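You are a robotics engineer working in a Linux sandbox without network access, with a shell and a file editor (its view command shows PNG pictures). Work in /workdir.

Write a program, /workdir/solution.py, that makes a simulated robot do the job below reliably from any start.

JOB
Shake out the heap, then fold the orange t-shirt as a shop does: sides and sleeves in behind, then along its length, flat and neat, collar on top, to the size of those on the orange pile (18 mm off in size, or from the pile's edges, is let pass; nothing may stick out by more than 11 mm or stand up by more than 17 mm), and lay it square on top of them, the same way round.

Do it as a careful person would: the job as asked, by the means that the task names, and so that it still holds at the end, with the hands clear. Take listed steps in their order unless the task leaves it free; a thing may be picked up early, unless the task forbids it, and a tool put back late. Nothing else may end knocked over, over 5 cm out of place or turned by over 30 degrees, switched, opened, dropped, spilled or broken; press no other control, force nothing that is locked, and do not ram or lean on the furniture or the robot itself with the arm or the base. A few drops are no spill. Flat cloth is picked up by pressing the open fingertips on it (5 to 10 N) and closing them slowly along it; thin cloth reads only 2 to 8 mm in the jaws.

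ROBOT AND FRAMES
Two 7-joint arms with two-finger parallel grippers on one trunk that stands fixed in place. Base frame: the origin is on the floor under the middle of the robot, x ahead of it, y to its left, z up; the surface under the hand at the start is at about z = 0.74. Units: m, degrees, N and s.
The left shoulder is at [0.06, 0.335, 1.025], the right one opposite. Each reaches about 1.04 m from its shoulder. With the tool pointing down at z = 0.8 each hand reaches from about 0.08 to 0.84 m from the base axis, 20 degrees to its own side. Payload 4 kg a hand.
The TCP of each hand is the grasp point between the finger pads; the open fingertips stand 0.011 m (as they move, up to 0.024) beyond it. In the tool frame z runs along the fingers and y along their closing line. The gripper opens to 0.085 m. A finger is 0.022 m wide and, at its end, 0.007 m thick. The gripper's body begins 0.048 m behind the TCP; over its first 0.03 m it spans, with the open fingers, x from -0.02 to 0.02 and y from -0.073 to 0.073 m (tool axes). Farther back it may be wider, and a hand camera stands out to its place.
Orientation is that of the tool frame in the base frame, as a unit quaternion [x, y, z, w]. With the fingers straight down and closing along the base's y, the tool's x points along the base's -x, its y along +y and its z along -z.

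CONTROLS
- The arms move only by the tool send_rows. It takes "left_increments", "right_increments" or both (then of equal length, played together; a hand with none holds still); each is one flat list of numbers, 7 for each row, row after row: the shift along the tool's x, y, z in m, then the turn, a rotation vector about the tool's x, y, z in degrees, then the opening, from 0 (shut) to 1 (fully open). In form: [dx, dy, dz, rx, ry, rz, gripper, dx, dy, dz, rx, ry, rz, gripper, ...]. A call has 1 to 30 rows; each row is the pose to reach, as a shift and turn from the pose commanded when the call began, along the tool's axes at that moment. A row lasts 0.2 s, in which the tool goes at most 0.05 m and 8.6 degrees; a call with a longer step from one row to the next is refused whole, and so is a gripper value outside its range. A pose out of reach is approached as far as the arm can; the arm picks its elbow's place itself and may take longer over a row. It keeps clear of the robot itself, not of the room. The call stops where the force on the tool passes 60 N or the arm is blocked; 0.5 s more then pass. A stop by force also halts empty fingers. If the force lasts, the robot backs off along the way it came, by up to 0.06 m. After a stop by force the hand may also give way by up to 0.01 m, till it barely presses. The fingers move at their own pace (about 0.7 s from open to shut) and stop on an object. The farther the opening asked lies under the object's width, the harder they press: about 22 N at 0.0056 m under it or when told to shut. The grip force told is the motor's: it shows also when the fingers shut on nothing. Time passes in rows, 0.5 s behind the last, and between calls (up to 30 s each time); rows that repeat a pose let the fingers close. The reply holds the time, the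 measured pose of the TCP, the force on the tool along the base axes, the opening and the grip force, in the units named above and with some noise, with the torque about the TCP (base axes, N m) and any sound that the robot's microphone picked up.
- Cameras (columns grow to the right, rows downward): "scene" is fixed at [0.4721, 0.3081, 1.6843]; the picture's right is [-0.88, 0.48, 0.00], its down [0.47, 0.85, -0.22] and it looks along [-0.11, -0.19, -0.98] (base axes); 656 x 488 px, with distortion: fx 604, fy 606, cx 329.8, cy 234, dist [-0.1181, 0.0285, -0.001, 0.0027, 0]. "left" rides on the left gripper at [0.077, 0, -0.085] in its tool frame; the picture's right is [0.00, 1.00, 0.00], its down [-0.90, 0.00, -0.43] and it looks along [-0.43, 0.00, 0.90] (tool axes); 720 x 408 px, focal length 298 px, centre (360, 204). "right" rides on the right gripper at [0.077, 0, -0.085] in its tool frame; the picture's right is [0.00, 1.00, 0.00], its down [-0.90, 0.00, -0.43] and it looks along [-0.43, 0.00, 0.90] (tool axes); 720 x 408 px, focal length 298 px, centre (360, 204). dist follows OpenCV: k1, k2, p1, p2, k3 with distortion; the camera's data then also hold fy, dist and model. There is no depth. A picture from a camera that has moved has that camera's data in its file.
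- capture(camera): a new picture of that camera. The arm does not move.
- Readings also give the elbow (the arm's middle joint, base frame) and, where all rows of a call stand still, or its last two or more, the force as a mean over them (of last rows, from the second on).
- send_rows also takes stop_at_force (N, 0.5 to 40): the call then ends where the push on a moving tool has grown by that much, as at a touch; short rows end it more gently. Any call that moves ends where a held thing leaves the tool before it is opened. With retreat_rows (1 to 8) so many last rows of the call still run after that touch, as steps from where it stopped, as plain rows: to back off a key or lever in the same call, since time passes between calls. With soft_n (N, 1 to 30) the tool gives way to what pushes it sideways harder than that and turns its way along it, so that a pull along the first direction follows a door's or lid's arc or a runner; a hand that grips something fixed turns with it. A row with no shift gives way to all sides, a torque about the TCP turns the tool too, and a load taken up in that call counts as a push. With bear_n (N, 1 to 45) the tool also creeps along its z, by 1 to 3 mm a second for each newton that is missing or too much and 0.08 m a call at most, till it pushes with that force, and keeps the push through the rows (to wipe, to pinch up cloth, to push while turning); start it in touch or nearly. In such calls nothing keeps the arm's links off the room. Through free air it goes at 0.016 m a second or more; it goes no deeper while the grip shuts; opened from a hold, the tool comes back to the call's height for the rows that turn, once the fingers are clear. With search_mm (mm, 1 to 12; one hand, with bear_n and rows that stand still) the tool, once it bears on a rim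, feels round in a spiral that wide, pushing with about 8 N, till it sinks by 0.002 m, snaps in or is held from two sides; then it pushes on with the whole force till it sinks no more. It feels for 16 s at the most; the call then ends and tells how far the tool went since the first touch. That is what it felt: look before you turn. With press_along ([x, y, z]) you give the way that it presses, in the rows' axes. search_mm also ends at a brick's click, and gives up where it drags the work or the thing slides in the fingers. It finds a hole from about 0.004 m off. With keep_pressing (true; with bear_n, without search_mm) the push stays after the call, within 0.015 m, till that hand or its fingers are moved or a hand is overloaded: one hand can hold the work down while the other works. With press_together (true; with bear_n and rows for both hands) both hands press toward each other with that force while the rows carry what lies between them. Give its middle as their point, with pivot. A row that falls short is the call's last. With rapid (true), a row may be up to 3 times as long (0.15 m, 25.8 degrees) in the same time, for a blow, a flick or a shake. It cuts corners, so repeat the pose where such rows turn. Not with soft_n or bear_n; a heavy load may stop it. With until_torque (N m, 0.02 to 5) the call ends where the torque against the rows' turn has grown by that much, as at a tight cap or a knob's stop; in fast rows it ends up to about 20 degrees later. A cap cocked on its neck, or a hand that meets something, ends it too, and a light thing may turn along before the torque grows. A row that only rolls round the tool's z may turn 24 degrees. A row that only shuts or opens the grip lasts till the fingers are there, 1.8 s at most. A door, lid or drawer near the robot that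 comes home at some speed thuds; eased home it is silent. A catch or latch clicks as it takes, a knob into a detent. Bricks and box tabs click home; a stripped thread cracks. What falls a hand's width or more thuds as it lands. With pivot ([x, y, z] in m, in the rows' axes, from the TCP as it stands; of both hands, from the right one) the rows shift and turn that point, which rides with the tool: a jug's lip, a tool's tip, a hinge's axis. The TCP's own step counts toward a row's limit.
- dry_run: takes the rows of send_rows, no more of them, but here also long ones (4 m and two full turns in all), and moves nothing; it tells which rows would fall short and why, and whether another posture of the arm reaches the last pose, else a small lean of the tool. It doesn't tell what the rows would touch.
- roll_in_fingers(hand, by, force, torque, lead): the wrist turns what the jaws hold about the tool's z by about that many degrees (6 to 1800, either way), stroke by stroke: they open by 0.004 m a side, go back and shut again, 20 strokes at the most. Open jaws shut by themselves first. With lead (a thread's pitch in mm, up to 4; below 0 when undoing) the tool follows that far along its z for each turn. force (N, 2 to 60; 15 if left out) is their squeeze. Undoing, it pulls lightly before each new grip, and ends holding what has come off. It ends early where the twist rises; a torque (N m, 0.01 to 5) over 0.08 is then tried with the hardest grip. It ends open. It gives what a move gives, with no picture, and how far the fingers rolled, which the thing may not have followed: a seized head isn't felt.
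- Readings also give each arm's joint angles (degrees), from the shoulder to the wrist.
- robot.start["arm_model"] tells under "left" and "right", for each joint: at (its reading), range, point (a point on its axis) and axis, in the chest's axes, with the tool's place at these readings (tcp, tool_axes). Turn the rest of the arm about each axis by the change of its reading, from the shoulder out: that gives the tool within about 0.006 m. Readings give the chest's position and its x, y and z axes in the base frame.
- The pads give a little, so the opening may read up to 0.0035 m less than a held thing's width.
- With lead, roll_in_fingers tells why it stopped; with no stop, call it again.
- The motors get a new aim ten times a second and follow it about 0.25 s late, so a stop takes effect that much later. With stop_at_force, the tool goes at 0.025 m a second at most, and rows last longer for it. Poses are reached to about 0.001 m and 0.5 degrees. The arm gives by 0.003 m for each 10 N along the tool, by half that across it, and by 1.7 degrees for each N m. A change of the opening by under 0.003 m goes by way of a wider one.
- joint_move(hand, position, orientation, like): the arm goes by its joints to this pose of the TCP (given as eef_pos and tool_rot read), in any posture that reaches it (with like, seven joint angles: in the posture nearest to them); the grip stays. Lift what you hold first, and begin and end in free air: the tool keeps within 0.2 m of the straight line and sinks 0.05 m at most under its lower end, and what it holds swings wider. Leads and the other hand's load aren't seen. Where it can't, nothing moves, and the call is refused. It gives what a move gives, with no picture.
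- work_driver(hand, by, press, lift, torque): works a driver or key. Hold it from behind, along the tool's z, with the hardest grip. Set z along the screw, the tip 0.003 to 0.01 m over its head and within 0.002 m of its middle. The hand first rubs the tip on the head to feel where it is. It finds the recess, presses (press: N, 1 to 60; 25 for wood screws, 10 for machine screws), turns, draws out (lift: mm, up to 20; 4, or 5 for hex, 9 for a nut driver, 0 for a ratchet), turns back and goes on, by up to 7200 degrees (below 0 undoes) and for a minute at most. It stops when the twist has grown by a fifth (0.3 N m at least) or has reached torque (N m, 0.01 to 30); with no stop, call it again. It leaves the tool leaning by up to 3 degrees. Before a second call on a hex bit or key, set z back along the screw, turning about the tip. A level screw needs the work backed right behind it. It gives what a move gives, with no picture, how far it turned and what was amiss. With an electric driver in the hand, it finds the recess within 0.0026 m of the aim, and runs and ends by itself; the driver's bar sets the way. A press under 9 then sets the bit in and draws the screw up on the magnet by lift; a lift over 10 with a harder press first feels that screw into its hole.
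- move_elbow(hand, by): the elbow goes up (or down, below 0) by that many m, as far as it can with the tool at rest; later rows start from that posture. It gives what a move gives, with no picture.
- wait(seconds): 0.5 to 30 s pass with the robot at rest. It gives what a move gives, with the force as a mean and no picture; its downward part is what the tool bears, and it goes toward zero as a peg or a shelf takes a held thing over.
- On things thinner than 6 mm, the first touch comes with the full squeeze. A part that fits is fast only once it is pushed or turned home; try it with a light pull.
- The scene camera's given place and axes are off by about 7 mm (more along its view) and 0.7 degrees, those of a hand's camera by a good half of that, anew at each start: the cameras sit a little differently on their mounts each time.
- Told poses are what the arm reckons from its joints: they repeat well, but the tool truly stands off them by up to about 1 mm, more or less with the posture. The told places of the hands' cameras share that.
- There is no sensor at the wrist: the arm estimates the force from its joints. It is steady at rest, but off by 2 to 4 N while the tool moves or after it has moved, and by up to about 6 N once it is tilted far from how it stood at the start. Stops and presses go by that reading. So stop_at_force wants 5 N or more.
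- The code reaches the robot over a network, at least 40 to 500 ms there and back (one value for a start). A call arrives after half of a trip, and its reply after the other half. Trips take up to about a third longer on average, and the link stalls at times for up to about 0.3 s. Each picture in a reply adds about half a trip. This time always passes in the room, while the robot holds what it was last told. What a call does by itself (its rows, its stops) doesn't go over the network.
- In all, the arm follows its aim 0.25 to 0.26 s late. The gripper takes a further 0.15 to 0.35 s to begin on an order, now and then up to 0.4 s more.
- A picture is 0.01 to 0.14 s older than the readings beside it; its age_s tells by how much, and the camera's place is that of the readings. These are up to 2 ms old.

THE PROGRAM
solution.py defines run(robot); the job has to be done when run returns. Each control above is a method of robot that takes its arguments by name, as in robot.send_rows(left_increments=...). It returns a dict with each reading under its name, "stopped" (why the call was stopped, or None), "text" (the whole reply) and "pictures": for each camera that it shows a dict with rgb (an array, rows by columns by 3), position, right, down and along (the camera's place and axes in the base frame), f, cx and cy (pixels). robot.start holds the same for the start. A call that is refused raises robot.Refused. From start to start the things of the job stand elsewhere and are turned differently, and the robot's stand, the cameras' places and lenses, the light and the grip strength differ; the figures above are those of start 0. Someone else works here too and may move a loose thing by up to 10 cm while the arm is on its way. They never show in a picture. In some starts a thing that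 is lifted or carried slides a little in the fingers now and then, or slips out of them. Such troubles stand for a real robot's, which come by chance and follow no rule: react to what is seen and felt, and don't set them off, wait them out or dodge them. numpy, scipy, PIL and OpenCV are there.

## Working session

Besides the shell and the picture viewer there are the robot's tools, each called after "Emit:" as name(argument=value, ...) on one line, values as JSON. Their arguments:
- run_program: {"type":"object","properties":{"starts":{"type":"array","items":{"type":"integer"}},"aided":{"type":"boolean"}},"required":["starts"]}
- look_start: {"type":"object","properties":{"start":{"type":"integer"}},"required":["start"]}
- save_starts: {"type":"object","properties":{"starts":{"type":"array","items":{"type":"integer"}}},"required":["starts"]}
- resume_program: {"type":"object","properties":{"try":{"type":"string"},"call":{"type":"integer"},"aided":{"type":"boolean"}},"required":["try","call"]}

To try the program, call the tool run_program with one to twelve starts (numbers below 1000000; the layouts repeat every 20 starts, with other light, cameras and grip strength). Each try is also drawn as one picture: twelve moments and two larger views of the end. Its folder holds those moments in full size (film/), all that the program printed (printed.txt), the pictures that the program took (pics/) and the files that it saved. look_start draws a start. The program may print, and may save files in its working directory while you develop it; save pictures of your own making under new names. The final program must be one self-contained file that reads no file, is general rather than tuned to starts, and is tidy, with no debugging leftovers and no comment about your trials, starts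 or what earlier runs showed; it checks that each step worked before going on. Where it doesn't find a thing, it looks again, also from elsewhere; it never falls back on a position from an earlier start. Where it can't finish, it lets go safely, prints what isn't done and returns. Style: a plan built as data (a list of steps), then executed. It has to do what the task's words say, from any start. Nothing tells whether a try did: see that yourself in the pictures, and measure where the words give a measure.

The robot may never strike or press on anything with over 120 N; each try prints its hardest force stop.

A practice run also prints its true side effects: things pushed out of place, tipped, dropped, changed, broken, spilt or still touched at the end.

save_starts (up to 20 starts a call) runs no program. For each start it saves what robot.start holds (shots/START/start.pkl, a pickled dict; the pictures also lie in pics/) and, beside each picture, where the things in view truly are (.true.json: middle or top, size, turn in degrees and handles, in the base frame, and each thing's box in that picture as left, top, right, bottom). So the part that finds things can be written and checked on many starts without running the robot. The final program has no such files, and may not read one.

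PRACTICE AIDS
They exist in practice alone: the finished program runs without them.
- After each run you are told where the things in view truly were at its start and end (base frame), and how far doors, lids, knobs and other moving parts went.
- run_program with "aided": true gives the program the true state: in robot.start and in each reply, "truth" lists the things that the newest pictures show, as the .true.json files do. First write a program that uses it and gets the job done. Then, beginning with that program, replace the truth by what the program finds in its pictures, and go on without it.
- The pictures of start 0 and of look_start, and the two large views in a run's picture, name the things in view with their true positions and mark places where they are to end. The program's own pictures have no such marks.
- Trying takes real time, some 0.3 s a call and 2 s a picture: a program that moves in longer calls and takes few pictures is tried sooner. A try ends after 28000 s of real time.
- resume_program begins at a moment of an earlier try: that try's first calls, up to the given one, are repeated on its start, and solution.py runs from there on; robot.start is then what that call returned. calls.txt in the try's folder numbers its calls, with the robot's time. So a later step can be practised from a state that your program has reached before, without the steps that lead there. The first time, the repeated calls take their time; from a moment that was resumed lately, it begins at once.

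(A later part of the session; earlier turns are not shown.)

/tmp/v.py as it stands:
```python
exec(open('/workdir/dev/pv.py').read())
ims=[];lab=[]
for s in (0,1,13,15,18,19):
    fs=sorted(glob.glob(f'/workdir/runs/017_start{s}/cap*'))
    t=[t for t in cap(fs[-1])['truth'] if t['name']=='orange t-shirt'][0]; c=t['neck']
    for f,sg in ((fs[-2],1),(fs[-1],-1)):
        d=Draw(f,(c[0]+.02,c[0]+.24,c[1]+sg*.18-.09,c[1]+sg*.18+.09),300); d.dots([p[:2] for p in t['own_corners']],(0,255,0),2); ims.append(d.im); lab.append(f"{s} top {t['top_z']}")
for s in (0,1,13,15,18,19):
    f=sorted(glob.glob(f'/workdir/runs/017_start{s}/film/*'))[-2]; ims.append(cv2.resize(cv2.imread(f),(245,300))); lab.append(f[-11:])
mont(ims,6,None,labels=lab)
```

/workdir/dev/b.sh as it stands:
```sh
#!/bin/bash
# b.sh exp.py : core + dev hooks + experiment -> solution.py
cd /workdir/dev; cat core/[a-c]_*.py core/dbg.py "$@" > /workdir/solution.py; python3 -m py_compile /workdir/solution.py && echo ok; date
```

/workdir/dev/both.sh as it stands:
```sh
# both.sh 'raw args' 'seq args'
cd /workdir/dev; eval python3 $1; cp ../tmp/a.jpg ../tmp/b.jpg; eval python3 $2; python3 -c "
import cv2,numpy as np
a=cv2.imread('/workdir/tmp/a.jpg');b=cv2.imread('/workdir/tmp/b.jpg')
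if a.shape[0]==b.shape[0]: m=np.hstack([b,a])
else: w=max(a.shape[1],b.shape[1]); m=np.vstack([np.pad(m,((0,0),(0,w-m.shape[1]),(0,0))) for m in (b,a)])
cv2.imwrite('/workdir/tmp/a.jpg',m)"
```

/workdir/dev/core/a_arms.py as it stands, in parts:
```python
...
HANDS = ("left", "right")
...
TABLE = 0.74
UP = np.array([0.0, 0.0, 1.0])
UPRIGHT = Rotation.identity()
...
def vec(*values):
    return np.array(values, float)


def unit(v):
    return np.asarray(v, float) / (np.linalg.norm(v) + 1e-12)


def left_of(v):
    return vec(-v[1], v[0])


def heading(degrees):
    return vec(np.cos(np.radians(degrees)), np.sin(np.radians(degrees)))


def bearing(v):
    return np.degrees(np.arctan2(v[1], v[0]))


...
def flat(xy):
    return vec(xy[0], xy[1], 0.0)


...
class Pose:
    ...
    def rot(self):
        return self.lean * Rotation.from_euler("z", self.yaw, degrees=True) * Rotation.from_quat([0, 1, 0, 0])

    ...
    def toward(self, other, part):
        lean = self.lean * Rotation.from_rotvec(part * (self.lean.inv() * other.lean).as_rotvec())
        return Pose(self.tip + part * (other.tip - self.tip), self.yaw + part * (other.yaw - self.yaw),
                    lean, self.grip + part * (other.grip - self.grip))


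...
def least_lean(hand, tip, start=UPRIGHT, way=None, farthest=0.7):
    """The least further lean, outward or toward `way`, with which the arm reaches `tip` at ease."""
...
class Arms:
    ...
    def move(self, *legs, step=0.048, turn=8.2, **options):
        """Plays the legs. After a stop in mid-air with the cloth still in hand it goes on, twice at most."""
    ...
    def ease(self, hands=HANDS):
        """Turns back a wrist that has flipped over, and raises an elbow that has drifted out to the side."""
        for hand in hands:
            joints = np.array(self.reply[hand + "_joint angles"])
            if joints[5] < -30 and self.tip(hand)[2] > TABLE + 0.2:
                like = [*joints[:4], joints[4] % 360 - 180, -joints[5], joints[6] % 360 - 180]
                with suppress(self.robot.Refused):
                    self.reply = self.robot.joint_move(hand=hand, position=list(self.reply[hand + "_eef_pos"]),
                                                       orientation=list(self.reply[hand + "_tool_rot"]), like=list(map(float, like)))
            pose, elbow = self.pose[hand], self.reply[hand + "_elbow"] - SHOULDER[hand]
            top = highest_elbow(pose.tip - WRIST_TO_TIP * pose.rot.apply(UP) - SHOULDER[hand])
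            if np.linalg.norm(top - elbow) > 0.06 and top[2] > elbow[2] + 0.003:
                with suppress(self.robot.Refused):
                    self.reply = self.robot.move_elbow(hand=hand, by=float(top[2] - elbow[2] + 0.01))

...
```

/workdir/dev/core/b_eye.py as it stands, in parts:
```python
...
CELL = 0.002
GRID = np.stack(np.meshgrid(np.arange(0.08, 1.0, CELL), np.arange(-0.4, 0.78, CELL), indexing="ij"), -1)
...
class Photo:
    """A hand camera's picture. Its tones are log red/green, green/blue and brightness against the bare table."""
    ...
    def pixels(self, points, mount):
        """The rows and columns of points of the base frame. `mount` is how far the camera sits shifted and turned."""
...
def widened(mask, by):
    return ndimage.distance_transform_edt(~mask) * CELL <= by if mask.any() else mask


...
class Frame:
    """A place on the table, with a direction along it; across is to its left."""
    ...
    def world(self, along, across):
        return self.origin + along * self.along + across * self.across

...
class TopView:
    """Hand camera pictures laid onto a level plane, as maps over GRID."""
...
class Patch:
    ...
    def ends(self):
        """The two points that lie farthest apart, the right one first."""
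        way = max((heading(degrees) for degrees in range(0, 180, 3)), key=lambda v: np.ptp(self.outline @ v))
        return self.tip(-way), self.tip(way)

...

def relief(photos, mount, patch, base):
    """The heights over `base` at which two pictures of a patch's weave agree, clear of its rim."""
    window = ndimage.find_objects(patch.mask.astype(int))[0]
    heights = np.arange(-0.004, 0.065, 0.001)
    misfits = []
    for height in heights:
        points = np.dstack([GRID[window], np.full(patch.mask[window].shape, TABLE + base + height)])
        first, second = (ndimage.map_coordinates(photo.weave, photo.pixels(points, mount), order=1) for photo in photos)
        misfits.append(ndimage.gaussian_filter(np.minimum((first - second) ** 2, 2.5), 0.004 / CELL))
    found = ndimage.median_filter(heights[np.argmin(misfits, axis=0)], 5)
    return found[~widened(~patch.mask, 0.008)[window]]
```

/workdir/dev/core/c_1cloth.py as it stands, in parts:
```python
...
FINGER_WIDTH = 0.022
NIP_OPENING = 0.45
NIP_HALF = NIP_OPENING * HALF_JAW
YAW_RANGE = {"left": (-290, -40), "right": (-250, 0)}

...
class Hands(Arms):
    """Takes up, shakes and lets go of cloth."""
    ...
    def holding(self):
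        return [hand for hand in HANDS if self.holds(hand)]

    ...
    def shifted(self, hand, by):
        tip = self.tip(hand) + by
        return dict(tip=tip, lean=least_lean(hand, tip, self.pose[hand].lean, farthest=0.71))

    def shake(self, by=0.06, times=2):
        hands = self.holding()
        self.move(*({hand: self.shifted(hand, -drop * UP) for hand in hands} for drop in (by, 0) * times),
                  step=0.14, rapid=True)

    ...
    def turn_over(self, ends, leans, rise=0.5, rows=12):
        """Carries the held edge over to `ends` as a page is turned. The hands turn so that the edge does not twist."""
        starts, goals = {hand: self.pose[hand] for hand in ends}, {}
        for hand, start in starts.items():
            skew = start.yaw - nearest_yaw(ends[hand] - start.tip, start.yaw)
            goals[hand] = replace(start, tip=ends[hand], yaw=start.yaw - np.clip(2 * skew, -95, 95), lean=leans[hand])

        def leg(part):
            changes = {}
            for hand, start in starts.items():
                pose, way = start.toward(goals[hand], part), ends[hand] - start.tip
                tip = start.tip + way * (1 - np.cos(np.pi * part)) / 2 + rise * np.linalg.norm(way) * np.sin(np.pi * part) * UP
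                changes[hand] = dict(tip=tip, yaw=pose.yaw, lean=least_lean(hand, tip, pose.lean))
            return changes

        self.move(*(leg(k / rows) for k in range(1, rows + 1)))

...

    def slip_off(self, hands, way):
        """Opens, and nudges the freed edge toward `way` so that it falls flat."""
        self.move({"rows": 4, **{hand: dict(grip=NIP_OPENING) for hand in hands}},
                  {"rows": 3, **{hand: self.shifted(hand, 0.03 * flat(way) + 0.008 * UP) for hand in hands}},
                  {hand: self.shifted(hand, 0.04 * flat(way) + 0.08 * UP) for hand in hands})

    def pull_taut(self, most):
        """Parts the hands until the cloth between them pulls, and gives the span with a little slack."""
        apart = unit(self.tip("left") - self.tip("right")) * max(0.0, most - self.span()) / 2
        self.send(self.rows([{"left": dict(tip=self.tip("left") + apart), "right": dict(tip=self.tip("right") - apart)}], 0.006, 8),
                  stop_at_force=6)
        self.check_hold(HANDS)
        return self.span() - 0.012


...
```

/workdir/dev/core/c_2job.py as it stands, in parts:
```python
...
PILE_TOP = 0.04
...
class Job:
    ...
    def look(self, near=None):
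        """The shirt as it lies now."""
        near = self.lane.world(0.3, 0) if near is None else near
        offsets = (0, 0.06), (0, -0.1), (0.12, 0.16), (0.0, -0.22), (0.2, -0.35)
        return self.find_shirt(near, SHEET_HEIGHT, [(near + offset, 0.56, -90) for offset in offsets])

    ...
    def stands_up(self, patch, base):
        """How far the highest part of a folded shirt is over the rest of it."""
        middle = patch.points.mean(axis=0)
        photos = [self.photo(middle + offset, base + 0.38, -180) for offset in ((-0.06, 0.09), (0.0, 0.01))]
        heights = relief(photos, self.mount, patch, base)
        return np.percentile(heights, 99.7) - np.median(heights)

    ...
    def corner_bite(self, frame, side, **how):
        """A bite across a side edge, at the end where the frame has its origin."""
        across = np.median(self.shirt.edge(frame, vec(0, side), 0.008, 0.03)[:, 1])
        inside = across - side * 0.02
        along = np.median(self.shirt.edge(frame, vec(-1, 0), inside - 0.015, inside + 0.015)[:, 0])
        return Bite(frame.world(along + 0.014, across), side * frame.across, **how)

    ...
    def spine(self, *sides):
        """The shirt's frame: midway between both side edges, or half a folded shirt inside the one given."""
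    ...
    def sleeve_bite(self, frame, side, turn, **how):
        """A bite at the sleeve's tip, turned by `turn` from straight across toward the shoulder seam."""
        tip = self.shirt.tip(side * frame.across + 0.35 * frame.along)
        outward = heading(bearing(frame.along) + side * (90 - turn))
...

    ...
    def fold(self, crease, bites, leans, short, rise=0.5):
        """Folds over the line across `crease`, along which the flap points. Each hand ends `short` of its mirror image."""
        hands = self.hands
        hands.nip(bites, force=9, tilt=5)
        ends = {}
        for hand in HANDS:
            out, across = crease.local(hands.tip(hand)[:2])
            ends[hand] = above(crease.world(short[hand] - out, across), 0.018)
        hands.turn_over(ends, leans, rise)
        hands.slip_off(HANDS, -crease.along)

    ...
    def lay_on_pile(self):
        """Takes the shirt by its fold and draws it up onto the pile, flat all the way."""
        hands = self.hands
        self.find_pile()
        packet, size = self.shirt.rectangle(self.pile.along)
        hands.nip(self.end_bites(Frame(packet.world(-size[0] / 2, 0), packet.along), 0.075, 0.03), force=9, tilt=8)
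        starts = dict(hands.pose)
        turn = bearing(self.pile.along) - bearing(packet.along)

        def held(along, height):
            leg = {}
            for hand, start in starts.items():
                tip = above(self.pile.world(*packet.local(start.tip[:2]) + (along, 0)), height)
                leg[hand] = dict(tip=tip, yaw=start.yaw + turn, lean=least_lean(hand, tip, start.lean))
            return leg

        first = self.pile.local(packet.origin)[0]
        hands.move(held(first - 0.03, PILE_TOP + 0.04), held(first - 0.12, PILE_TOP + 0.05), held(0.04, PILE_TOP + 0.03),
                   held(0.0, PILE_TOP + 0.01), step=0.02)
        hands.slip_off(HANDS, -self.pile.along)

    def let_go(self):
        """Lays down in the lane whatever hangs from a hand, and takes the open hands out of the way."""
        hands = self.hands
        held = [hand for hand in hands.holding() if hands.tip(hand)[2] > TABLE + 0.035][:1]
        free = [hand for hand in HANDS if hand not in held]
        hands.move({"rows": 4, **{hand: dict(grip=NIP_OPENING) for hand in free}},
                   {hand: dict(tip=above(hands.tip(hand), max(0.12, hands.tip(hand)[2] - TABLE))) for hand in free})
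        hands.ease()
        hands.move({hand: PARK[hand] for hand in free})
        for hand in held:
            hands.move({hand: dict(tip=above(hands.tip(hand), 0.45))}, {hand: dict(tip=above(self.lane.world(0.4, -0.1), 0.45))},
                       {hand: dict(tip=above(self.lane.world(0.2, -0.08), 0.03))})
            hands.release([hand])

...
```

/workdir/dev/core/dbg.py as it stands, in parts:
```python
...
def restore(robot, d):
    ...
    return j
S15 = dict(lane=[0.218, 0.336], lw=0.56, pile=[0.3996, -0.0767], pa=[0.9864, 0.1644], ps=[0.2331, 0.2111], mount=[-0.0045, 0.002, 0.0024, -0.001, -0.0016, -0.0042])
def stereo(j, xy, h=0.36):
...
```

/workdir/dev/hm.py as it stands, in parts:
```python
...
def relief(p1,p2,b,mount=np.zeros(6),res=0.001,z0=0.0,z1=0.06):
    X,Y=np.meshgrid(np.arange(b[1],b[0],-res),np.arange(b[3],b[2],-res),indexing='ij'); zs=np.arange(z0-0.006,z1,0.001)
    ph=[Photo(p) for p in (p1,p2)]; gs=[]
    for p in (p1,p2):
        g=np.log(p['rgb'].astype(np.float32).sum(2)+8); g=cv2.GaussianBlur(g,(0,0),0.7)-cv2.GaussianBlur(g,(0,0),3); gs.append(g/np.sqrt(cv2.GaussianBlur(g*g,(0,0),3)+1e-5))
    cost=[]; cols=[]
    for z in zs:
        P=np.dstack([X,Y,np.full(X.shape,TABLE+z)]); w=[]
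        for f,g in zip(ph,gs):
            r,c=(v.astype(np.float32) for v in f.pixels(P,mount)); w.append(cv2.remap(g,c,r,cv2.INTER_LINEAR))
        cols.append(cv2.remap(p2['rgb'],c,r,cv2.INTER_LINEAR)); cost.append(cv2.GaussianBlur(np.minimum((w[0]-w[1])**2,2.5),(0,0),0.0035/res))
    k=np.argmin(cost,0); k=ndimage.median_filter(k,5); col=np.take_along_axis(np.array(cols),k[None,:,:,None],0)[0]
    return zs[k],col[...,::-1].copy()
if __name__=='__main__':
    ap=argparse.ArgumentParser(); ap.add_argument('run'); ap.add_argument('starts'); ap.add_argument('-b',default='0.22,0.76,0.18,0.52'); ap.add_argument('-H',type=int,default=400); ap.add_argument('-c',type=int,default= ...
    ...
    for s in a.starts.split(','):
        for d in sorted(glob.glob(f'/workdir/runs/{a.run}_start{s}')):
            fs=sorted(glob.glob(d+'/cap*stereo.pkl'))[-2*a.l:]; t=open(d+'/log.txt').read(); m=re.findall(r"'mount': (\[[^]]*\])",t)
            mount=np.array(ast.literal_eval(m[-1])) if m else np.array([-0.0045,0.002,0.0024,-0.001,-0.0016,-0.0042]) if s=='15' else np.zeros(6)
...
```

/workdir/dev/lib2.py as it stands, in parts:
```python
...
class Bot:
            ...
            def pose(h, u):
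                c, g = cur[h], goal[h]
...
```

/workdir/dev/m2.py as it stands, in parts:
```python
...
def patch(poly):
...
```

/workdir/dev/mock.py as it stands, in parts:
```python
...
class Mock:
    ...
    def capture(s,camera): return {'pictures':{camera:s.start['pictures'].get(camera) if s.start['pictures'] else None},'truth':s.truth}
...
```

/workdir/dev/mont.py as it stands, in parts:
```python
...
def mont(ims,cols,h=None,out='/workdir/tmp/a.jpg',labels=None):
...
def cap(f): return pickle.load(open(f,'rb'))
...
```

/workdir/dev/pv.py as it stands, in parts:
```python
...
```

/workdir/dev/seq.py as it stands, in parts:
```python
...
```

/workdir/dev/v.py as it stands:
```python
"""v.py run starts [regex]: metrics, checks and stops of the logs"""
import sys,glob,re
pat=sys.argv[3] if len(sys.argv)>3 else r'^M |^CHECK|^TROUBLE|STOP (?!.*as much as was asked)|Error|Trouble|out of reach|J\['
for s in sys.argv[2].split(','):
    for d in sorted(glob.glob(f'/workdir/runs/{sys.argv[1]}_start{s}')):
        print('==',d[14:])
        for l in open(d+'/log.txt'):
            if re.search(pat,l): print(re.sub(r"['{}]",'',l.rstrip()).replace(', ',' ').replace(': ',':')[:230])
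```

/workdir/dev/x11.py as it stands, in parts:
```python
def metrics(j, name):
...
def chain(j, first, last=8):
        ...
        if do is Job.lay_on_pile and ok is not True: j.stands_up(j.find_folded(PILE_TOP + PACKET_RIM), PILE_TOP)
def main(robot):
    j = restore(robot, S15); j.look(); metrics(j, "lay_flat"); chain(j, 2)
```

```bash
cd /workdir/dev; cat > pk.py <<'E'
"""pk.py run starts [-l n] : stereo pictures + heights of the stands_up pairs (auto-centred)"""
exec(open('/workdir/dev/hm.py').read().split("if __name__")[0])
ap=argparse.ArgumentParser(); ap.add_argument('run'); ap.add_argument('starts'); ap.add_argument('-H',type=int,default=300); ap.add_argument('-c',type=int,default=6); ap.add_argument('-l',type=int,default=99); ap.add_argument('-k',default='')
a=ap.parse_args(); ims=[]; lab=[]
for s in a.starts.split(','):
    for d in sorted(glob.glob(f'/workdir/runs/{a.run}_start{s}')):
        fs=sorted(glob.glob(d+'/cap*stands_up.pkl')); t=open(d+'/log.txt').read(); m=re.findall(r"'mount': (\[[^]]*\])",t)
        mount=np.array(ast.literal_eval(m[-1])) if m else np.array([-0.0045,0.002,0.0024,-0.001,-0.0016,-0.0042]) if s=='15' else np.zeros(6)
        prs=list(zip(fs[::2],fs[1::2]))[-a.l:]
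        if a.k: prs=[prs[int(k)] for k in a.k.split(',') if -len(prs)<=int(k)<len(prs)]
        for f1,f2 in prs:
            p1,p2=cap(f1)['pic'],cap(f2)['pic']; z=0.04 if p2['position'][2]>TABLE+0.40 else 0.0; c0=np.array(p2['position'][:2])-(0,0.01); b=(c0[0]-.15,c0[0]+.15,c0[1]-.14,c0[1]+.14)
            h,col=relief(p1,p2,b,mount,z0=z,z1=z+0.06); o=ndimage.binary_fill_holes(col[...,2].astype(int)-col[...,0]>55)
            c=cv2.applyColorMap(np.clip((h-z)/0.05*255,0,255).astype(np.uint8),cv2.COLORMAP_TURBO); c[~o]=200
            for i in range(50): c[-8:,i*4:i*4+4]=cv2.applyColorMap(np.uint8([[i*255//50]]),cv2.COLORMAP_TURBO)[0,0]*(i%10!=0)
            oo=ndimage.binary_erosion(o,iterations=6); print(f1.split('/')[-2],f1.split('/')[-1][:7],'h 10/50/90/99',np.round((np.percentile(h[oo],[10,50,90,99])-z)*1000))
            v=TopView(z+0.014); v.points=np.dstack([*np.meshgrid(np.arange(b[1],b[0],-.001),np.arange(b[3],b[2],-.001),indexing='ij'),np.full(h.shape,TABLE+z+.014)]); r,cc=(x.astype(np.float32) for x in Photo(p2).pixels(v.points,mount))
            ims+=[cv2.remap(p2['rgb'],cc,r,cv2.INTER_CUBIC)[...,::-1].copy(),c]; lab+=[d[14:].replace('_start','s')+' '+f1.split('/')[-1][4:7],'']
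mont(ims,min(a.c,len(ims)),a.H,labels=lab)
E
sh both.sh "seq.py 043 15 'cap_00[346]' -H 340 -b 0.24,0.84,0.04,0.62" "pk.py 043 15 -k 0,1 -H 340"
```

```text
043_start15 cap_008 h 10/50/90/99 [18. 28. 37. 56.]
043_start15 cap_015 h 10/50/90/99 [13. 22. 36. 56.]
```

View /workdir/tmp/a.jpg

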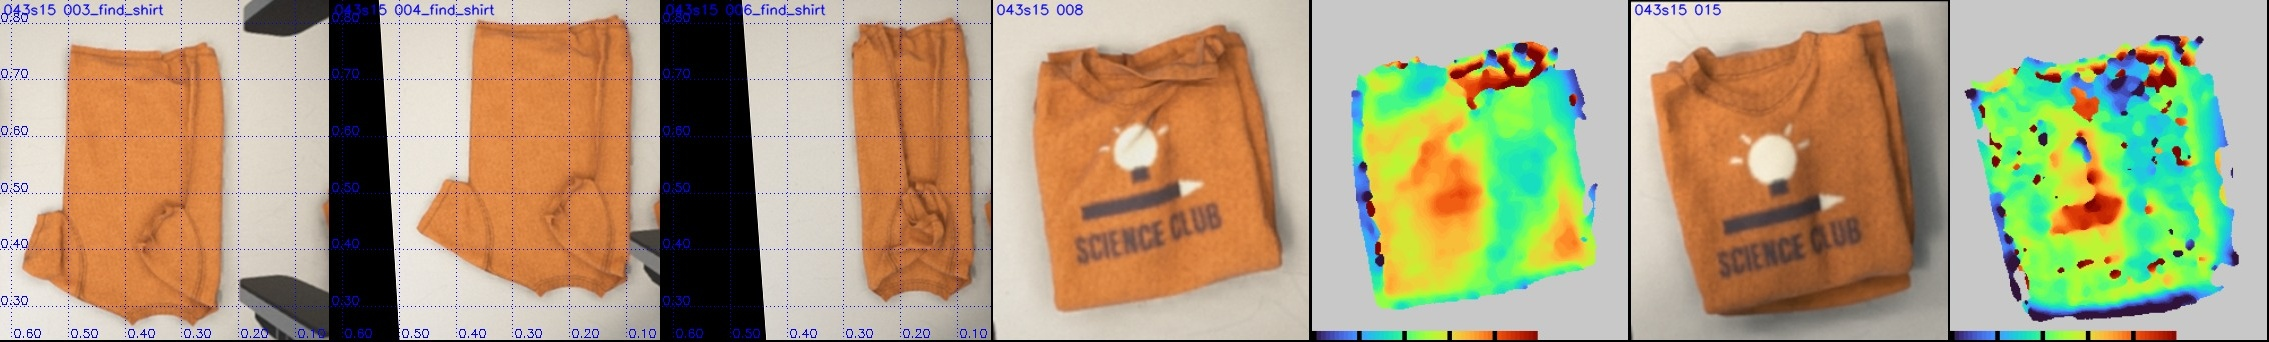

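```bash
cd /workdir/dev; grep -n -E "lay_on_pile|fold_left|slide_over" ../runs/043_start15/log.txt | cut -c1-150 | grep -v cap | head -22; cat > t8.py <<'E'
exec(open('/workdir/dev/pv.py').read())
mount=np.array([-0.0045,0.002,0.0024,-0.001,-0.0016,-0.0042]); ims=[]
for a,b,z in (('008','009',0),('015','016',.04)):
    p=[cap(glob.glob(f'/workdir/runs/043_start15/cap_{k}*')[0])['pic'] for k in (a,b)]; ph=[Photo(x) for x in p]; c0=np.array(p[1]['position'][:2])
    X,Y=np.meshgrid(np.arange(c0[0]+.15,c0[0]-.15,-.001),np.arange(c0[1]+.13,c0[1]-.15,-.001),indexing='ij'); zs=np.arange(-.004,.06,.001)
    base=np.array(p[1]['position'][:2])-p[0]['position'][:2]; n=left_of(unit(base))
    def vol(d,s0=0.7,s1=3):
        gs=[]
        for x in p:
            g=np.log(x['rgb'].astype(np.float32).sum(2)+8); g=cv2.GaussianBlur(g,(0,0),s0)-cv2.GaussianBlur(g,(0,0),s1); gs.append(g/np.sqrt(cv2.GaussianBlur(g*g,(0,0),s1)+1e-5))
        out=[]
        for h in zs:
            w=[]
            for k,(f,g) in enumerate(zip(ph,gs)):
                r,c=(v.astype(np.float32) for v in f.pixels(np.dstack([X+k*d*n[0],Y+k*d*n[1],np.full(X.shape,TABLE+z+h)]),mount)); w.append(cv2.remap(g,c,r,cv2.INTER_LINEAR))
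            out.append(cv2.GaussianBlur(np.minimum((w[0]-w[1])**2,2.5),(0,0),4))
        return np.array(out)
    sc={d:vol(d/1000).min(0)[60:-60,60:-60].mean() for d in np.arange(-3,3.1,.5)}; print({float(k):round(float(v),2) for k,v in sc.items()}, np.round(p[0]['along'],2),np.round(p[1]['along'],2))
    d=min(sc,key=sc.get)
    for v in vol(0),vol(d/1000),vol(d/1000,1.0,4): ims.append(cv2.applyColorMap(np.clip(ndimage.median_filter(zs[v.argmin(0)],7)/0.05*255,0,255).astype(np.uint8),cv2.COLORMAP_TURBO))
mont(ims,6,240)
E
python3 t8.py
```

```text
16:#13 r119 t174 slide_over/slide/slide L[0.686, 0.254, 0.77] w25.8 F5 R[0.353, 0.258, 0.768] w25.1 F6 
17:#14 r135 t176 slide_over/slide/slide L[0.734, 0.115, 0.769] w25.8 F4 R[0.401, 0.118, 0.768] w25.1 F7 
18:#15 r141 t177 slide_over/slide/slide L[0.733, 0.114, 0.846] w25.8 F2 R[0.4, 0.116, 0.845] w25.1 F2 
20:#17 r149 t183 slide_over/look/find_shirt L[0.553, 0.246, 1.201] w85.1 F0 R[0.47, -0.259, 1.011] w38.0 F1 
22:#19 r152 t185 slide_over/look/find_shirt L[0.566, 0.076, 1.211] w85.1 F2 R[0.47, -0.26, 1.012] w38.4 F1 
24:M slide_over {'o': [790, 198], 'b': 0.0, 'L': 476, 'let': 0, 1: [104, 108, 106, 106, 100, 108], -1: [166, 170, 174, 257, 151, 264], 'hem': [2, -2, 
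27:#22 r175 t193 fold_left/fold/nip L[0.78, 0.343, 0.766] w2.7 F7 J[7, -7, -2] R[0.442, 0.432, 0.767] w3.0 F5 
28:#23 r224 t199 fold_left/fold/turn_over L[0.779, 0.258, 0.772] w2.7 F1 R[0.45, 0.164, 0.775] w3.0 F2 
29:#24 r249 t201 fold_left/fold/slip_off L[0.779, 0.219, 0.851] w38.8 F3 R[0.45, 0.123, 0.854] w38.4 F3 
32:#27 r263 t208 fold_left/look/find_shirt L[0.556, 0.197, 1.203] w85.1 F1 R[0.471, -0.26, 1.013] w38.4 F4 
34:M fold_left {'o': [789, 184], 'b': 2.7, 'L': 484, 'let': 0, 1: [95, 101, 99, 97, 90, 101], -1: [95, 100, 96, 94, 92, 102], 'hem': [7, 8, -1]}
59:#47 r471 t252 lay_on_pile/find_pile/find_folded L[0.341, -0.013, 1.079] w85.1 F2 R[0.47, -0.26, 1.012] w38.4 F2 E[0.19, -0.36, 1.42] 
61:#49 r482 t256 lay_on_pile/nip/come_down L[0.55, 0.042, 0.775] w38.0 F2 R[0.584, -0.109, 0.776] w38.4 F2 
62:#50 r518 t259 chain/lay_on_pile/nip L[0.573, 0.039, 0.772] w8.4 F11 R[0.606, -0.103, 0.771] w8.4 F8 
63:#51 r568 t264 chain/lay_on_pile L[0.301, -0.011, 0.813] w7.6 F10 R[0.332, -0.153, 0.815] w8.4 F9 
64:#52 r606 t268 chain/lay_on_pile/slip_off L[0.258, -0.019, 0.888] w38.0 F2 J[-128, -6, -30] R[0.291, -0.161, 0.891] w38.0 F1 E[0.13, -0.37, 1.44] 
68:M lay_on_pile {'size': [237, 209], 'box': [246, 216], 'out': 6, 'off': [-3, 0], 'turn': -1.1, 'let': [-33, 18], 'pile': [231, 208]}
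{-3.0: 0.53, -2.5: 0.44, -2.0: 0.32, -1.5: 0.21, -1.0: 0.14, -0.5: 0.12, 0.0: 0.17, 0.5: 0.27, 1.0: 0.39, 1.5: 0.49, 2.0: 0.56, 2.5: 0.6, 3.0: 0.62} [-0.2   0.   -0.98] [-0.19 -0.   -0.98]
{-3.0: 0.26, -2.5: 0.15, -2.0: 0.1, -1.5: 0.1, -1.0: 0.17, -0.5: 0.29, 0.0: 0.41, 0.5: 0.51, 1.0: 0.56, 1.5: 0.6, 2.0: 0.62, 2.5: 0.64, 3.0: 0.66} [-0.2   0.01 -0.98] [-0.2  -0.   -0.98]
```

View /workdir/tmp/a.jpg

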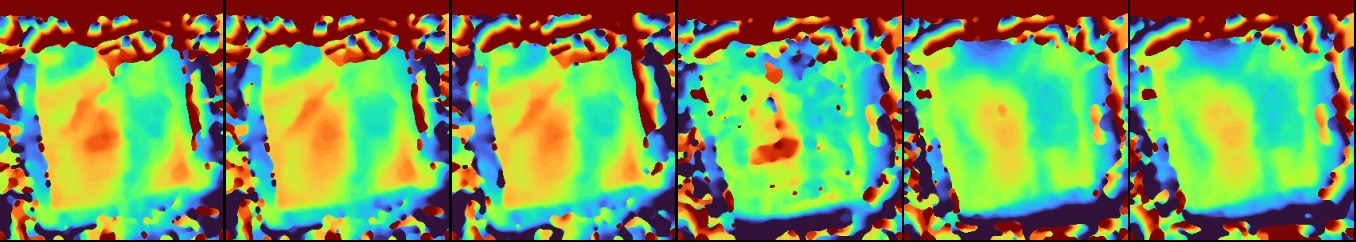

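```bash
cd /workdir/dev; python3 - <<'E'
p='core/b_eye.py'; s=open(p).read()
s=s[:s.index("def relief(")]+'''def relief(photos, mount, patch, base):
    """The heights over `base` at which two pictures of a patch's weave agree, clear of its rim."""
    window = ndimage.find_objects(patch.mask.astype(int))[0]
    inner = ~widened(~patch.mask, 0.008)[window]
    heights = np.arange(-0.006, 0.065, 0.001)
    aside = flat(left_of(unit(np.subtract(photos[0].camera["position"], photos[1].camera["position"]))))

    def misfit(height, slip):
        points = np.dstack([GRID[window], np.full(inner.shape, TABLE + base + height)])
        first, second = (ndimage.map_coordinates(photo.weave, photo.pixels(points + half * slip * aside, mount), order=1)
                         for photo, half in zip(photos, (-0.5, 0.5)))
        return ndimage.gaussian_filter(np.minimum((first - second) ** 2, 2.5), 0.0045 / CELL)

    trials = (np.array([misfit(height, slip) for height in heights]) for slip in np.linspace(-0.003, 0.003, 9))
    misfits = min(trials, key=lambda trial: trial.min(axis=0)[inner].mean())
    return ndimage.median_filter(heights[misfits.argmin(axis=0)], 5)[inner & (misfits.min(axis=0) < 0.45)]
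'''
open(p,'w').write(s)
p='core/c_1cloth.py'; s=open(p).read()
i=s.index("    def slip_off("); k=s.index("    def pull_taut")
s=s[:i]+'''    def slip_off(self, way):
        """Opens both hands, the lower fingers keeping their height, and nudges the freed edge toward `way` so that it falls flat."""
        clear = {hand: NIP_HALF * abs(self.pose[hand].rot.apply([0, 1, 0])[2]) * UP for hand in HANDS}
        self.move({"rows": 4, **{hand: {**self.shifted(hand, clear[hand]), "grip": NIP_OPENING} for hand in HANDS}},
                  {"rows": 3, **{hand: self.shifted(hand, clear[hand] + 0.03 * flat(way) + 0.008 * UP) for hand in HANDS}},
                  {hand: self.shifted(hand, 0.04 * flat(way) + 0.09 * UP) for hand in HANDS})

'''+s[k:]
s=s.replace('''            goals[hand] = replace(start, tip=ends[hand], yaw=start.yaw - np.clip(2 * skew, -95, 95), lean=leans[hand])
''','''            goal = replace(start, yaw=start.yaw - np.clip(2 * skew, -TWIST, TWIST), lean=least_lean(hand, ends[hand], leans[hand]))
            goals[hand] = replace(goal, tip=ends[hand] + FINGER_WIDTH / 2 * abs(goal.rot.apply([1, 0, 0])[2]) * UP)
''').replace('''pose, way = start.toward(goals[hand], part), ends[hand] - start.tip''','''pose, way = start.toward(goals[hand], part), goals[hand].tip - start.tip''').replace("YAW_RANGE = {","TWIST = 95\nYAW_RANGE = {")
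open(p,'w').write(s)
p='core/c_2job.py'; s=open(p).read()
s=s.replace("hands.slip_off(HANDS, ","hands.slip_off(").replace("((-0.06, 0.09), (0.0, 0.01))","((-0.01, 0.09), (0.04, 0.01))").replace("base + 0.38, -180","base + 0.4, -180")
s=s.replace('''        hands.move(held(first - 0.03, PILE_TOP + 0.04), held(first - 0.12, PILE_TOP + 0.05), held(0.04, PILE_TOP + 0.03),
                   held(0.0, PILE_TOP + 0.01), step=0.02)''','''        hands.move(held(first - 0.03, PILE_TOP + 0.05), held(first - 0.12, PILE_TOP + 0.08), held(0.06, PILE_TOP + 0.06),
                   held(0.0, PILE_TOP + 0.022), step=0.02)''')
open(p,'w').write(s)
s=open('hm.py').read()
i=s.index("    cost=[]; cols=[]"); k=s.index("    k=np.argmin(cost,0)")
s=s[:i]+'''    n=left_of(unit(np.subtract(p1['position'][:2],p2['position'][:2])))
    def vol(d,zs):
        cost=[]; cols=[]
        for z in zs:
            w=[]
            for k,f,g in zip((-1,0),ph,gs):
                r,c=(v.astype(np.float32) for v in f.pixels(np.dstack([X+k*d*n[0],Y+k*d*n[1],np.full(X.shape,TABLE+z)]),mount)); w.append(cv2.remap(g,c,r,cv2.INTER_LINEAR))
            cols.append(cv2.remap(p2['rgb'],c,r,cv2.INTER_LINEAR)); cost.append(cv2.GaussianBlur(np.minimum((w[0]-w[1])**2,2.5),(0,0),0.0035/res))
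        return np.array(cost),cols
    def score(d):
        c,cols=vol(d,zs[::3]); col=cols[len(cols)//3].astype(int); return c.min(0)[col[...,0]-col[...,2]>55].mean()
    cost,cols=vol(min(np.linspace(-.003,.003,9),key=score),zs)
'''+s[k:]
open('hm.py','w').write(s)
s=open('pk.py').read()
s=s.replace("TABLE+0.40","TABLE+0.42").replace("-(0,0.01); b=","-(0.04,0.01); b="); open('pk.py','w').write(s)
E
python3 - <<'E'
s=open('/workdir/dev/x11.py').read()
open('/workdir/dev/core/dbg.py','a').write(s[:s.index('def main')])
open('/workdir/dev/x11.py','w').write(s[s.index('def main'):])
E
cat > x12.py <<'E'
_so = Hands.slip_off
def main(robot):
    global TWIST
    if not robot.start.get("truth"): TWIST = 0
    j = restore(robot, S15); j.look(vec(0.54, 0.25))
    def so(h, way): j.robot.capture(camera="scene"); j.robot.capture(camera="right"); _so(h, way)
    Hands.slip_off = so
    chain(j, 4, 5); stereo(j, (0.48, 0.19), 0.4)
E
sh b.sh x12.py; python3 m7.py 2>&1 | cut -c1-200 | head -20
```

```text
ok
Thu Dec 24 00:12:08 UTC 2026
-- (1, 0.205, 0.35, (0.37, -0.07, 3))
call 38 slip_off/lay_on_pile {'arms': (0.042, 'wrist', 'cam')}
call 39 photo/is_on_pile {'left j5': (-161.471,)}
130.00000000000003
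-- (14, 0.305, 0.31, (0.543, -0.087, 6))
123.89999999999998
-- (5, 0.205, 0.37, (0.414, -0.054, 27))
call 1 photo/look {'left j2': (-1.416,), 'left j3': (-70.24,), 'left j6': (114.834,)}
call 38 slip_off/lay_on_pile {'right wall': (-0.407,)}
call 39 photo/is_on_pile {'left j7': (-174.652,)}
128.70000000000002
-- (3, 0.205, 0.35, (0.393, -0.039, -9))
125.89999999999999
-- (2, 0.205, 0.35, (0.54, -0.03, 20))
call 37 lay_on_pile {'right wall': (-0.401,)}
125.59999999999998
-- (4, 0.205, 0.35, (0.5, -0.09, -9))
125.79999999999998
```

Emit:
resume_program(try="043_start15", call=84, aided=true)

```text
start 15: the program ran to its end; ended at 213 s after 18 calls; force stops 0; side effects: none; picture: runs/044_start15/film.png
truly, at the start (base frame, m): orange t-shirt middle [0.436, 0.308, 0.776], its own corners (two of the hem, then the upper outer ends) [[0.509, 0.304, 0.743], [0.424, 0.287, 0.76], [0.42, 0.409, 0.741], [0.49, 0.231, 0.741]], the middle of its top edge [0.343, 0.356, 0.742], 17% lying open; folded orange t-shirt middle [0.394, -0.072, 0.771], turned -79.0 degrees; folded orange t-shirt middle [0.405, -0.059, 0.75], turned -82.0 degrees; pink wiping cloth middle [0.575, 0.759, 0.766], its own corners [[0.61, 0.67, 0.754], [0.599, 0.741, 0.745], [0.541, 0.881, 0.786], [0.613, 0.7, 0.777]], 24% lying open
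truly, at the end (base frame, m): orange t-shirt middle [0.541, 0.19, 0.748], its own corners (two of the hem, then the upper outer ends) [[0.793, 0.255, 0.751], [0.794, 0.133, 0.749], [0.445, 0.234, 0.756], [0.451, 0.166, 0.778]], the middle of its top edge [0.327, 0.199, 0.742], 50% lying open; shirt tub middle [0.612, -0.364, 0.775], turned 1.0 degrees; folded orange t-shirt middle [0.394, -0.072, 0.771], turned -79.0 degrees; folded orange t-shirt middle [0.405, -0.059, 0.75], turned -82.0 degrees
```

Emit:
resume_program(try="043_start15", call=84)

```text
start 15: the program ran to its end; ended at 212 s after 18 calls; force stops 0; side effects: none; picture: runs/045_start15/film.png
truly, at the start (base frame, m): orange t-shirt middle [0.436, 0.308, 0.776], its own corners (two of the hem, then the upper outer ends) [[0.509, 0.304, 0.743], [0.424, 0.287, 0.76], [0.42, 0.409, 0.741], [0.49, 0.231, 0.741]], the middle of its top edge [0.343, 0.356, 0.742], 17% lying open; folded orange t-shirt middle [0.394, -0.072, 0.771], turned -79.0 degrees; folded orange t-shirt middle [0.405, -0.059, 0.75], turned -82.0 degrees; pink wiping cloth middle [0.575, 0.759, 0.766], its own corners [[0.61, 0.67, 0.754], [0.599, 0.741, 0.745], [0.541, 0.881, 0.786], [0.613, 0.7, 0.777]], 24% lying open
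truly, at the end (base frame, m): orange t-shirt middle [0.544, 0.187, 0.748], its own corners (two of the hem, then the upper outer ends) [[0.799, 0.267, 0.757], [0.794, 0.133, 0.749], [0.448, 0.228, 0.756], [0.439, 0.153, 0.781]], the middle of its top edge [0.327, 0.197, 0.742], 50% lying open; shirt tub middle [0.612, -0.364, 0.775], turned 1.0 degrees; folded orange t-shirt middle [0.394, -0.072, 0.771], turned -79.0 degrees; folded orange t-shirt middle [0.405, -0.059, 0.75], turned -82.0 degrees
```

```bash
cd /workdir/dev; python3 v.py '04[45]' 15; python3 hm.py '04[45]' 15 -b 0.29,0.83,0.05,0.33 -H 500 -c 4
```

```text
== 044_start15
#5 r127 t191 fold/nip/come_down L[0.765 0.364 0.772] w38.0 F2 J[8 -7 -1] R[0.425 0.436 0.771] w38.0 F2
#6 r142 t193 fold_left/fold/nip L[0.778 0.345 0.767] w3.0 F7 J[6 -7 -1] R[0.449 0.433 0.766] w3.0 F5
M fold_left o:[793 192] b:1.9 L:481 let:0 1:[96 96 92 87 78 100] -1:[105 90 96 98 96 109] hem:[2 5 -2]
CHECK is_strip False
== 045_start15
#5 r18 t191 fold/nip/come_down L[0.766 0.363 0.773] w38.4 F2 J[8 -7 0] R[0.426 0.436 0.771] w38.0 F2
#6 r33 t194 fold_left/fold/nip L[0.778 0.344 0.767] w2.7 F6 J[6 -7 -2] R[0.45 0.432 0.766] w3.4 F5
M fold_left o:[794 198] b:2.9 L:482 let:0 1:[100 101 93 87 77 104] -1:[100 101 93 91 88 103] hem:[-4 2 -6]
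CHECK is_strip False
044_start15 cap_006 h pct 10/50/90/99 [ 4. 12. 23. 38.]
045_start15 cap_006 h pct 10/50/90/99 [ 0.  8. 17. 34.]
```

View /workdir/tmp/a.jpg

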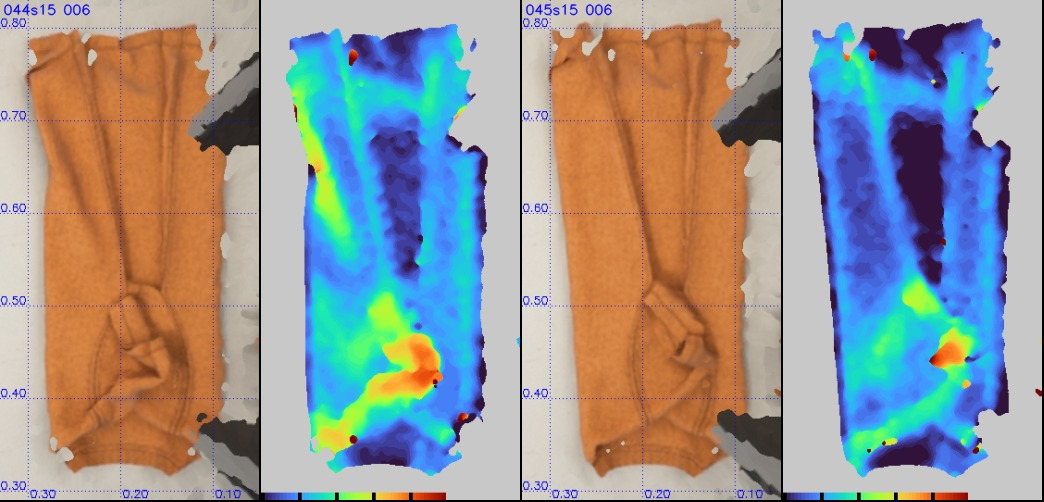

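```bash
cd /workdir/dev; python3 - <<'E'
exec(open('/workdir/dev/pv.py').read())
ims=[]
for r in ('044','045'):
    for f in sorted(glob.glob(f'/workdir/runs/{r}_start15/cap*_so.pkl')):
        im=cap(f)['pic']['rgb'][...,::-1]
        ims.append(cv2.resize(im[120:400,200:520],None,fx=1.4,fy=1.4) if 'scene' in f else im[:,100:620].copy())
mont(ims,4,360)
E
```

```text
(no output)
```

View /workdir/tmp/a.jpg

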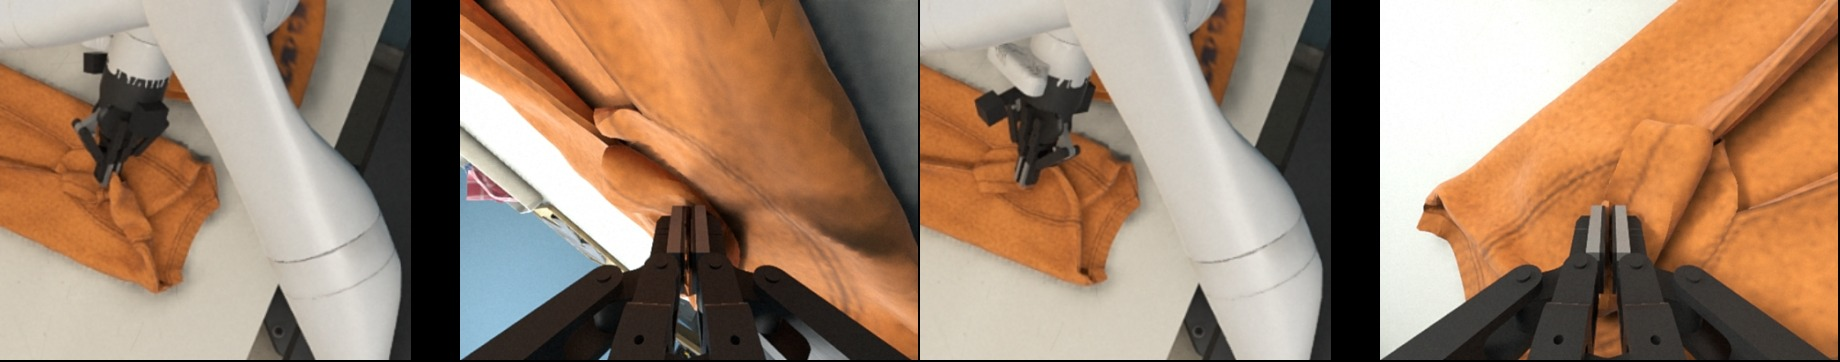

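```bash
cd /workdir/dev; ls ../runs | grep -E "^01[0-3]" | tr '\n' ' '; ls ../runs/010*/*.pkl | xargs -n1 basename | tr '\n' ' '; python3 seq.py 010 '*' 'left' -c 6 -H 280 -l 6
```

```text
010_start0 011_start0 012_start0 013_start0 cap_001_scene_.pkl cap_002_left_s.pkl cap_003_left_s.pkl 
```

View /workdir/tmp/a.jpg

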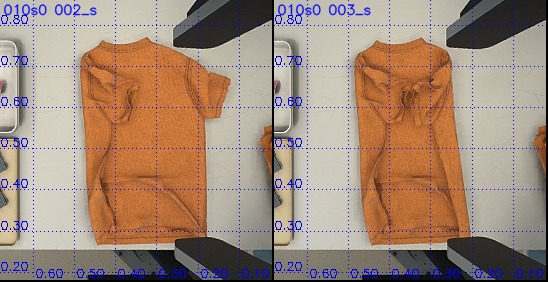

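```bash
cd /workdir/dev; python3 - <<'E'
p='core/c_1cloth.py'; s=open(p).read()
i=s.index("    def slip_off("); k=s.index("    def pull_taut")
b=s[i:k].replace("def slip_off(self, way):","def slip_off(self, way):").replace("Opens both hands,","Opens,").replace("        clear = {","        hands = self.holding()\n        clear = {").replace("in HANDS","in hands")
open(p,'w').write(s[:i]+b+s[k:])
p='core/c_2job.py'; s=open(p).read()
s=s.replace('''        ends = {}
        for hand in HANDS:
            out, across = crease''','''        ends = {}
        for hand in bites:
            out, across = crease''')
open(p,'w').write(s)
E
cat > x12.py <<'E'
def main(robot):
    j = restore(robot, S15); j.look(vec(0.54, 0.25)); A = bool(robot.start.get("truth"))
    frame = j.spine(1); out = -frame.across
    way = heading(bearing(out) + (0 if A else 10))
    j.fold(Frame(frame.world(0.36, -j.half_width), way), {"left": j.sleeve_bite(frame, -1, 15)}, {"left": UPRIGHT}, {"left": 0.018})
    j.look(vec(0.54, 0.2)); metrics(j, "fold_left"); stereo(j, (0.5, 0.19), 0.4)
    if A:
        j.fold(Frame(frame.world(0, -j.half_width), out), {"left": j.corner_bite(frame, -1, depth=0.02)}, {"left": UPRIGHT}, {"left": 0.0})
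        j.look(vec(0.54, 0.2)); metrics(j, "fold_left"); stereo(j, (0.5, 0.19), 0.4)
E
sh b.sh x12.py
```

```text
ok
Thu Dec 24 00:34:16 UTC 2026
```

Emit:
resume_program(try="043_start15", call=84, aided=true)

```text
start 15: the program ran to its end; ended at 227 s after 24 calls; force stops 0; side effects: none; picture: runs/046_start15/film.png
truly, at the start (base frame, m): orange t-shirt middle [0.436, 0.308, 0.776], its own corners (two of the hem, then the upper outer ends) [[0.509, 0.304, 0.743], [0.424, 0.287, 0.76], [0.42, 0.409, 0.741], [0.49, 0.231, 0.741]], the middle of its top edge [0.343, 0.356, 0.742], 17% lying open; folded orange t-shirt middle [0.394, -0.072, 0.771], turned -79.0 degrees; folded orange t-shirt middle [0.405, -0.059, 0.75], turned -82.0 degrees; pink wiping cloth middle [0.575, 0.759, 0.766], its own corners [[0.61, 0.67, 0.754], [0.599, 0.741, 0.745], [0.541, 0.881, 0.786], [0.613, 0.7, 0.777]], 24% lying open
truly, at the end (base frame, m): orange t-shirt middle [0.542, 0.202, 0.747], its own corners (two of the hem, then the upper outer ends) [[0.779, 0.253, 0.751], [0.794, 0.133, 0.749], [0.442, 0.235, 0.757], [0.435, 0.178, 0.76]], the middle of its top edge [0.326, 0.196, 0.742], 55% lying open; shirt tub middle [0.612, -0.364, 0.775], turned 1.0 degrees; folded orange t-shirt middle [0.394, -0.072, 0.771], turned -79.0 degrees; folded orange t-shirt middle [0.405, -0.059, 0.75], turned -82.0 degrees
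```

Emit:
resume_program(try="043_start15", call=84)

```text
start 15: the program ran to its end; ended at 206 s after 14 calls; force stops 0; side effects: none; picture: runs/047_start15/film.png
truly, at the start (base frame, m): orange t-shirt middle [0.436, 0.308, 0.776], its own corners (two of the hem, then the upper outer ends) [[0.509, 0.304, 0.743], [0.424, 0.287, 0.76], [0.42, 0.409, 0.741], [0.49, 0.231, 0.741]], the middle of its top edge [0.343, 0.356, 0.742], 17% lying open; folded orange t-shirt middle [0.394, -0.072, 0.771], turned -79.0 degrees; folded orange t-shirt middle [0.405, -0.059, 0.75], turned -82.0 degrees; pink wiping cloth middle [0.575, 0.759, 0.766], its own corners [[0.61, 0.67, 0.754], [0.599, 0.741, 0.745], [0.541, 0.881, 0.786], [0.613, 0.7, 0.777]], 24% lying open
truly, at the end (base frame, m): orange t-shirt middle [0.545, 0.207, 0.746], its own corners (two of the hem, then the upper outer ends) [[0.794, 0.355, 0.742], [0.794, 0.133, 0.749], [0.442, 0.232, 0.757], [0.48, 0.194, 0.767]], the middle of its top edge [0.326, 0.196, 0.742], 62% lying open; shirt tub middle [0.612, -0.364, 0.775], turned 1.0 degrees; folded orange t-shirt middle [0.394, -0.072, 0.771], turned -79.0 degrees; folded orange t-shirt middle [0.405, -0.059, 0.75], turned -82.0 degrees
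```

```bash
cd /workdir/dev; python3 v.py '04[67]' 15; python3 hm.py '04[67]' 15 -b 0.29,0.83,0.05,0.39 -H 440 -c 6
```

```text
== 046_start15
M fold_left o:[791 218] b:3.7 L:481 let:0 1:[121 120 110 105 94 124] -1:[146 117 110 110 111 147] hem:[1 0 -4]
M fold_left o:[790 199] b:-1.5 L:477 let:0 1:[106 113 114 116 112 118] -1:[102 113 108 98 91 115] hem:[14 0 -16]
== 047_start15
M fold_left o:[790 237] b:6.3 L:484 let:0 1:[138 134 118 108 95 140] -1:[133 131 117 108 100 137] hem:[-11 0 2]
046_start15 cap_004 h pct 10/50/90/99 [ 1.  9. 16. 22.]
046_start15 cap_007 h pct 10/50/90/99 [ 0.  8. 16. 23.]
047_start15 cap_004 h pct 10/50/90/99 [-1.  5. 13. 20.]
```

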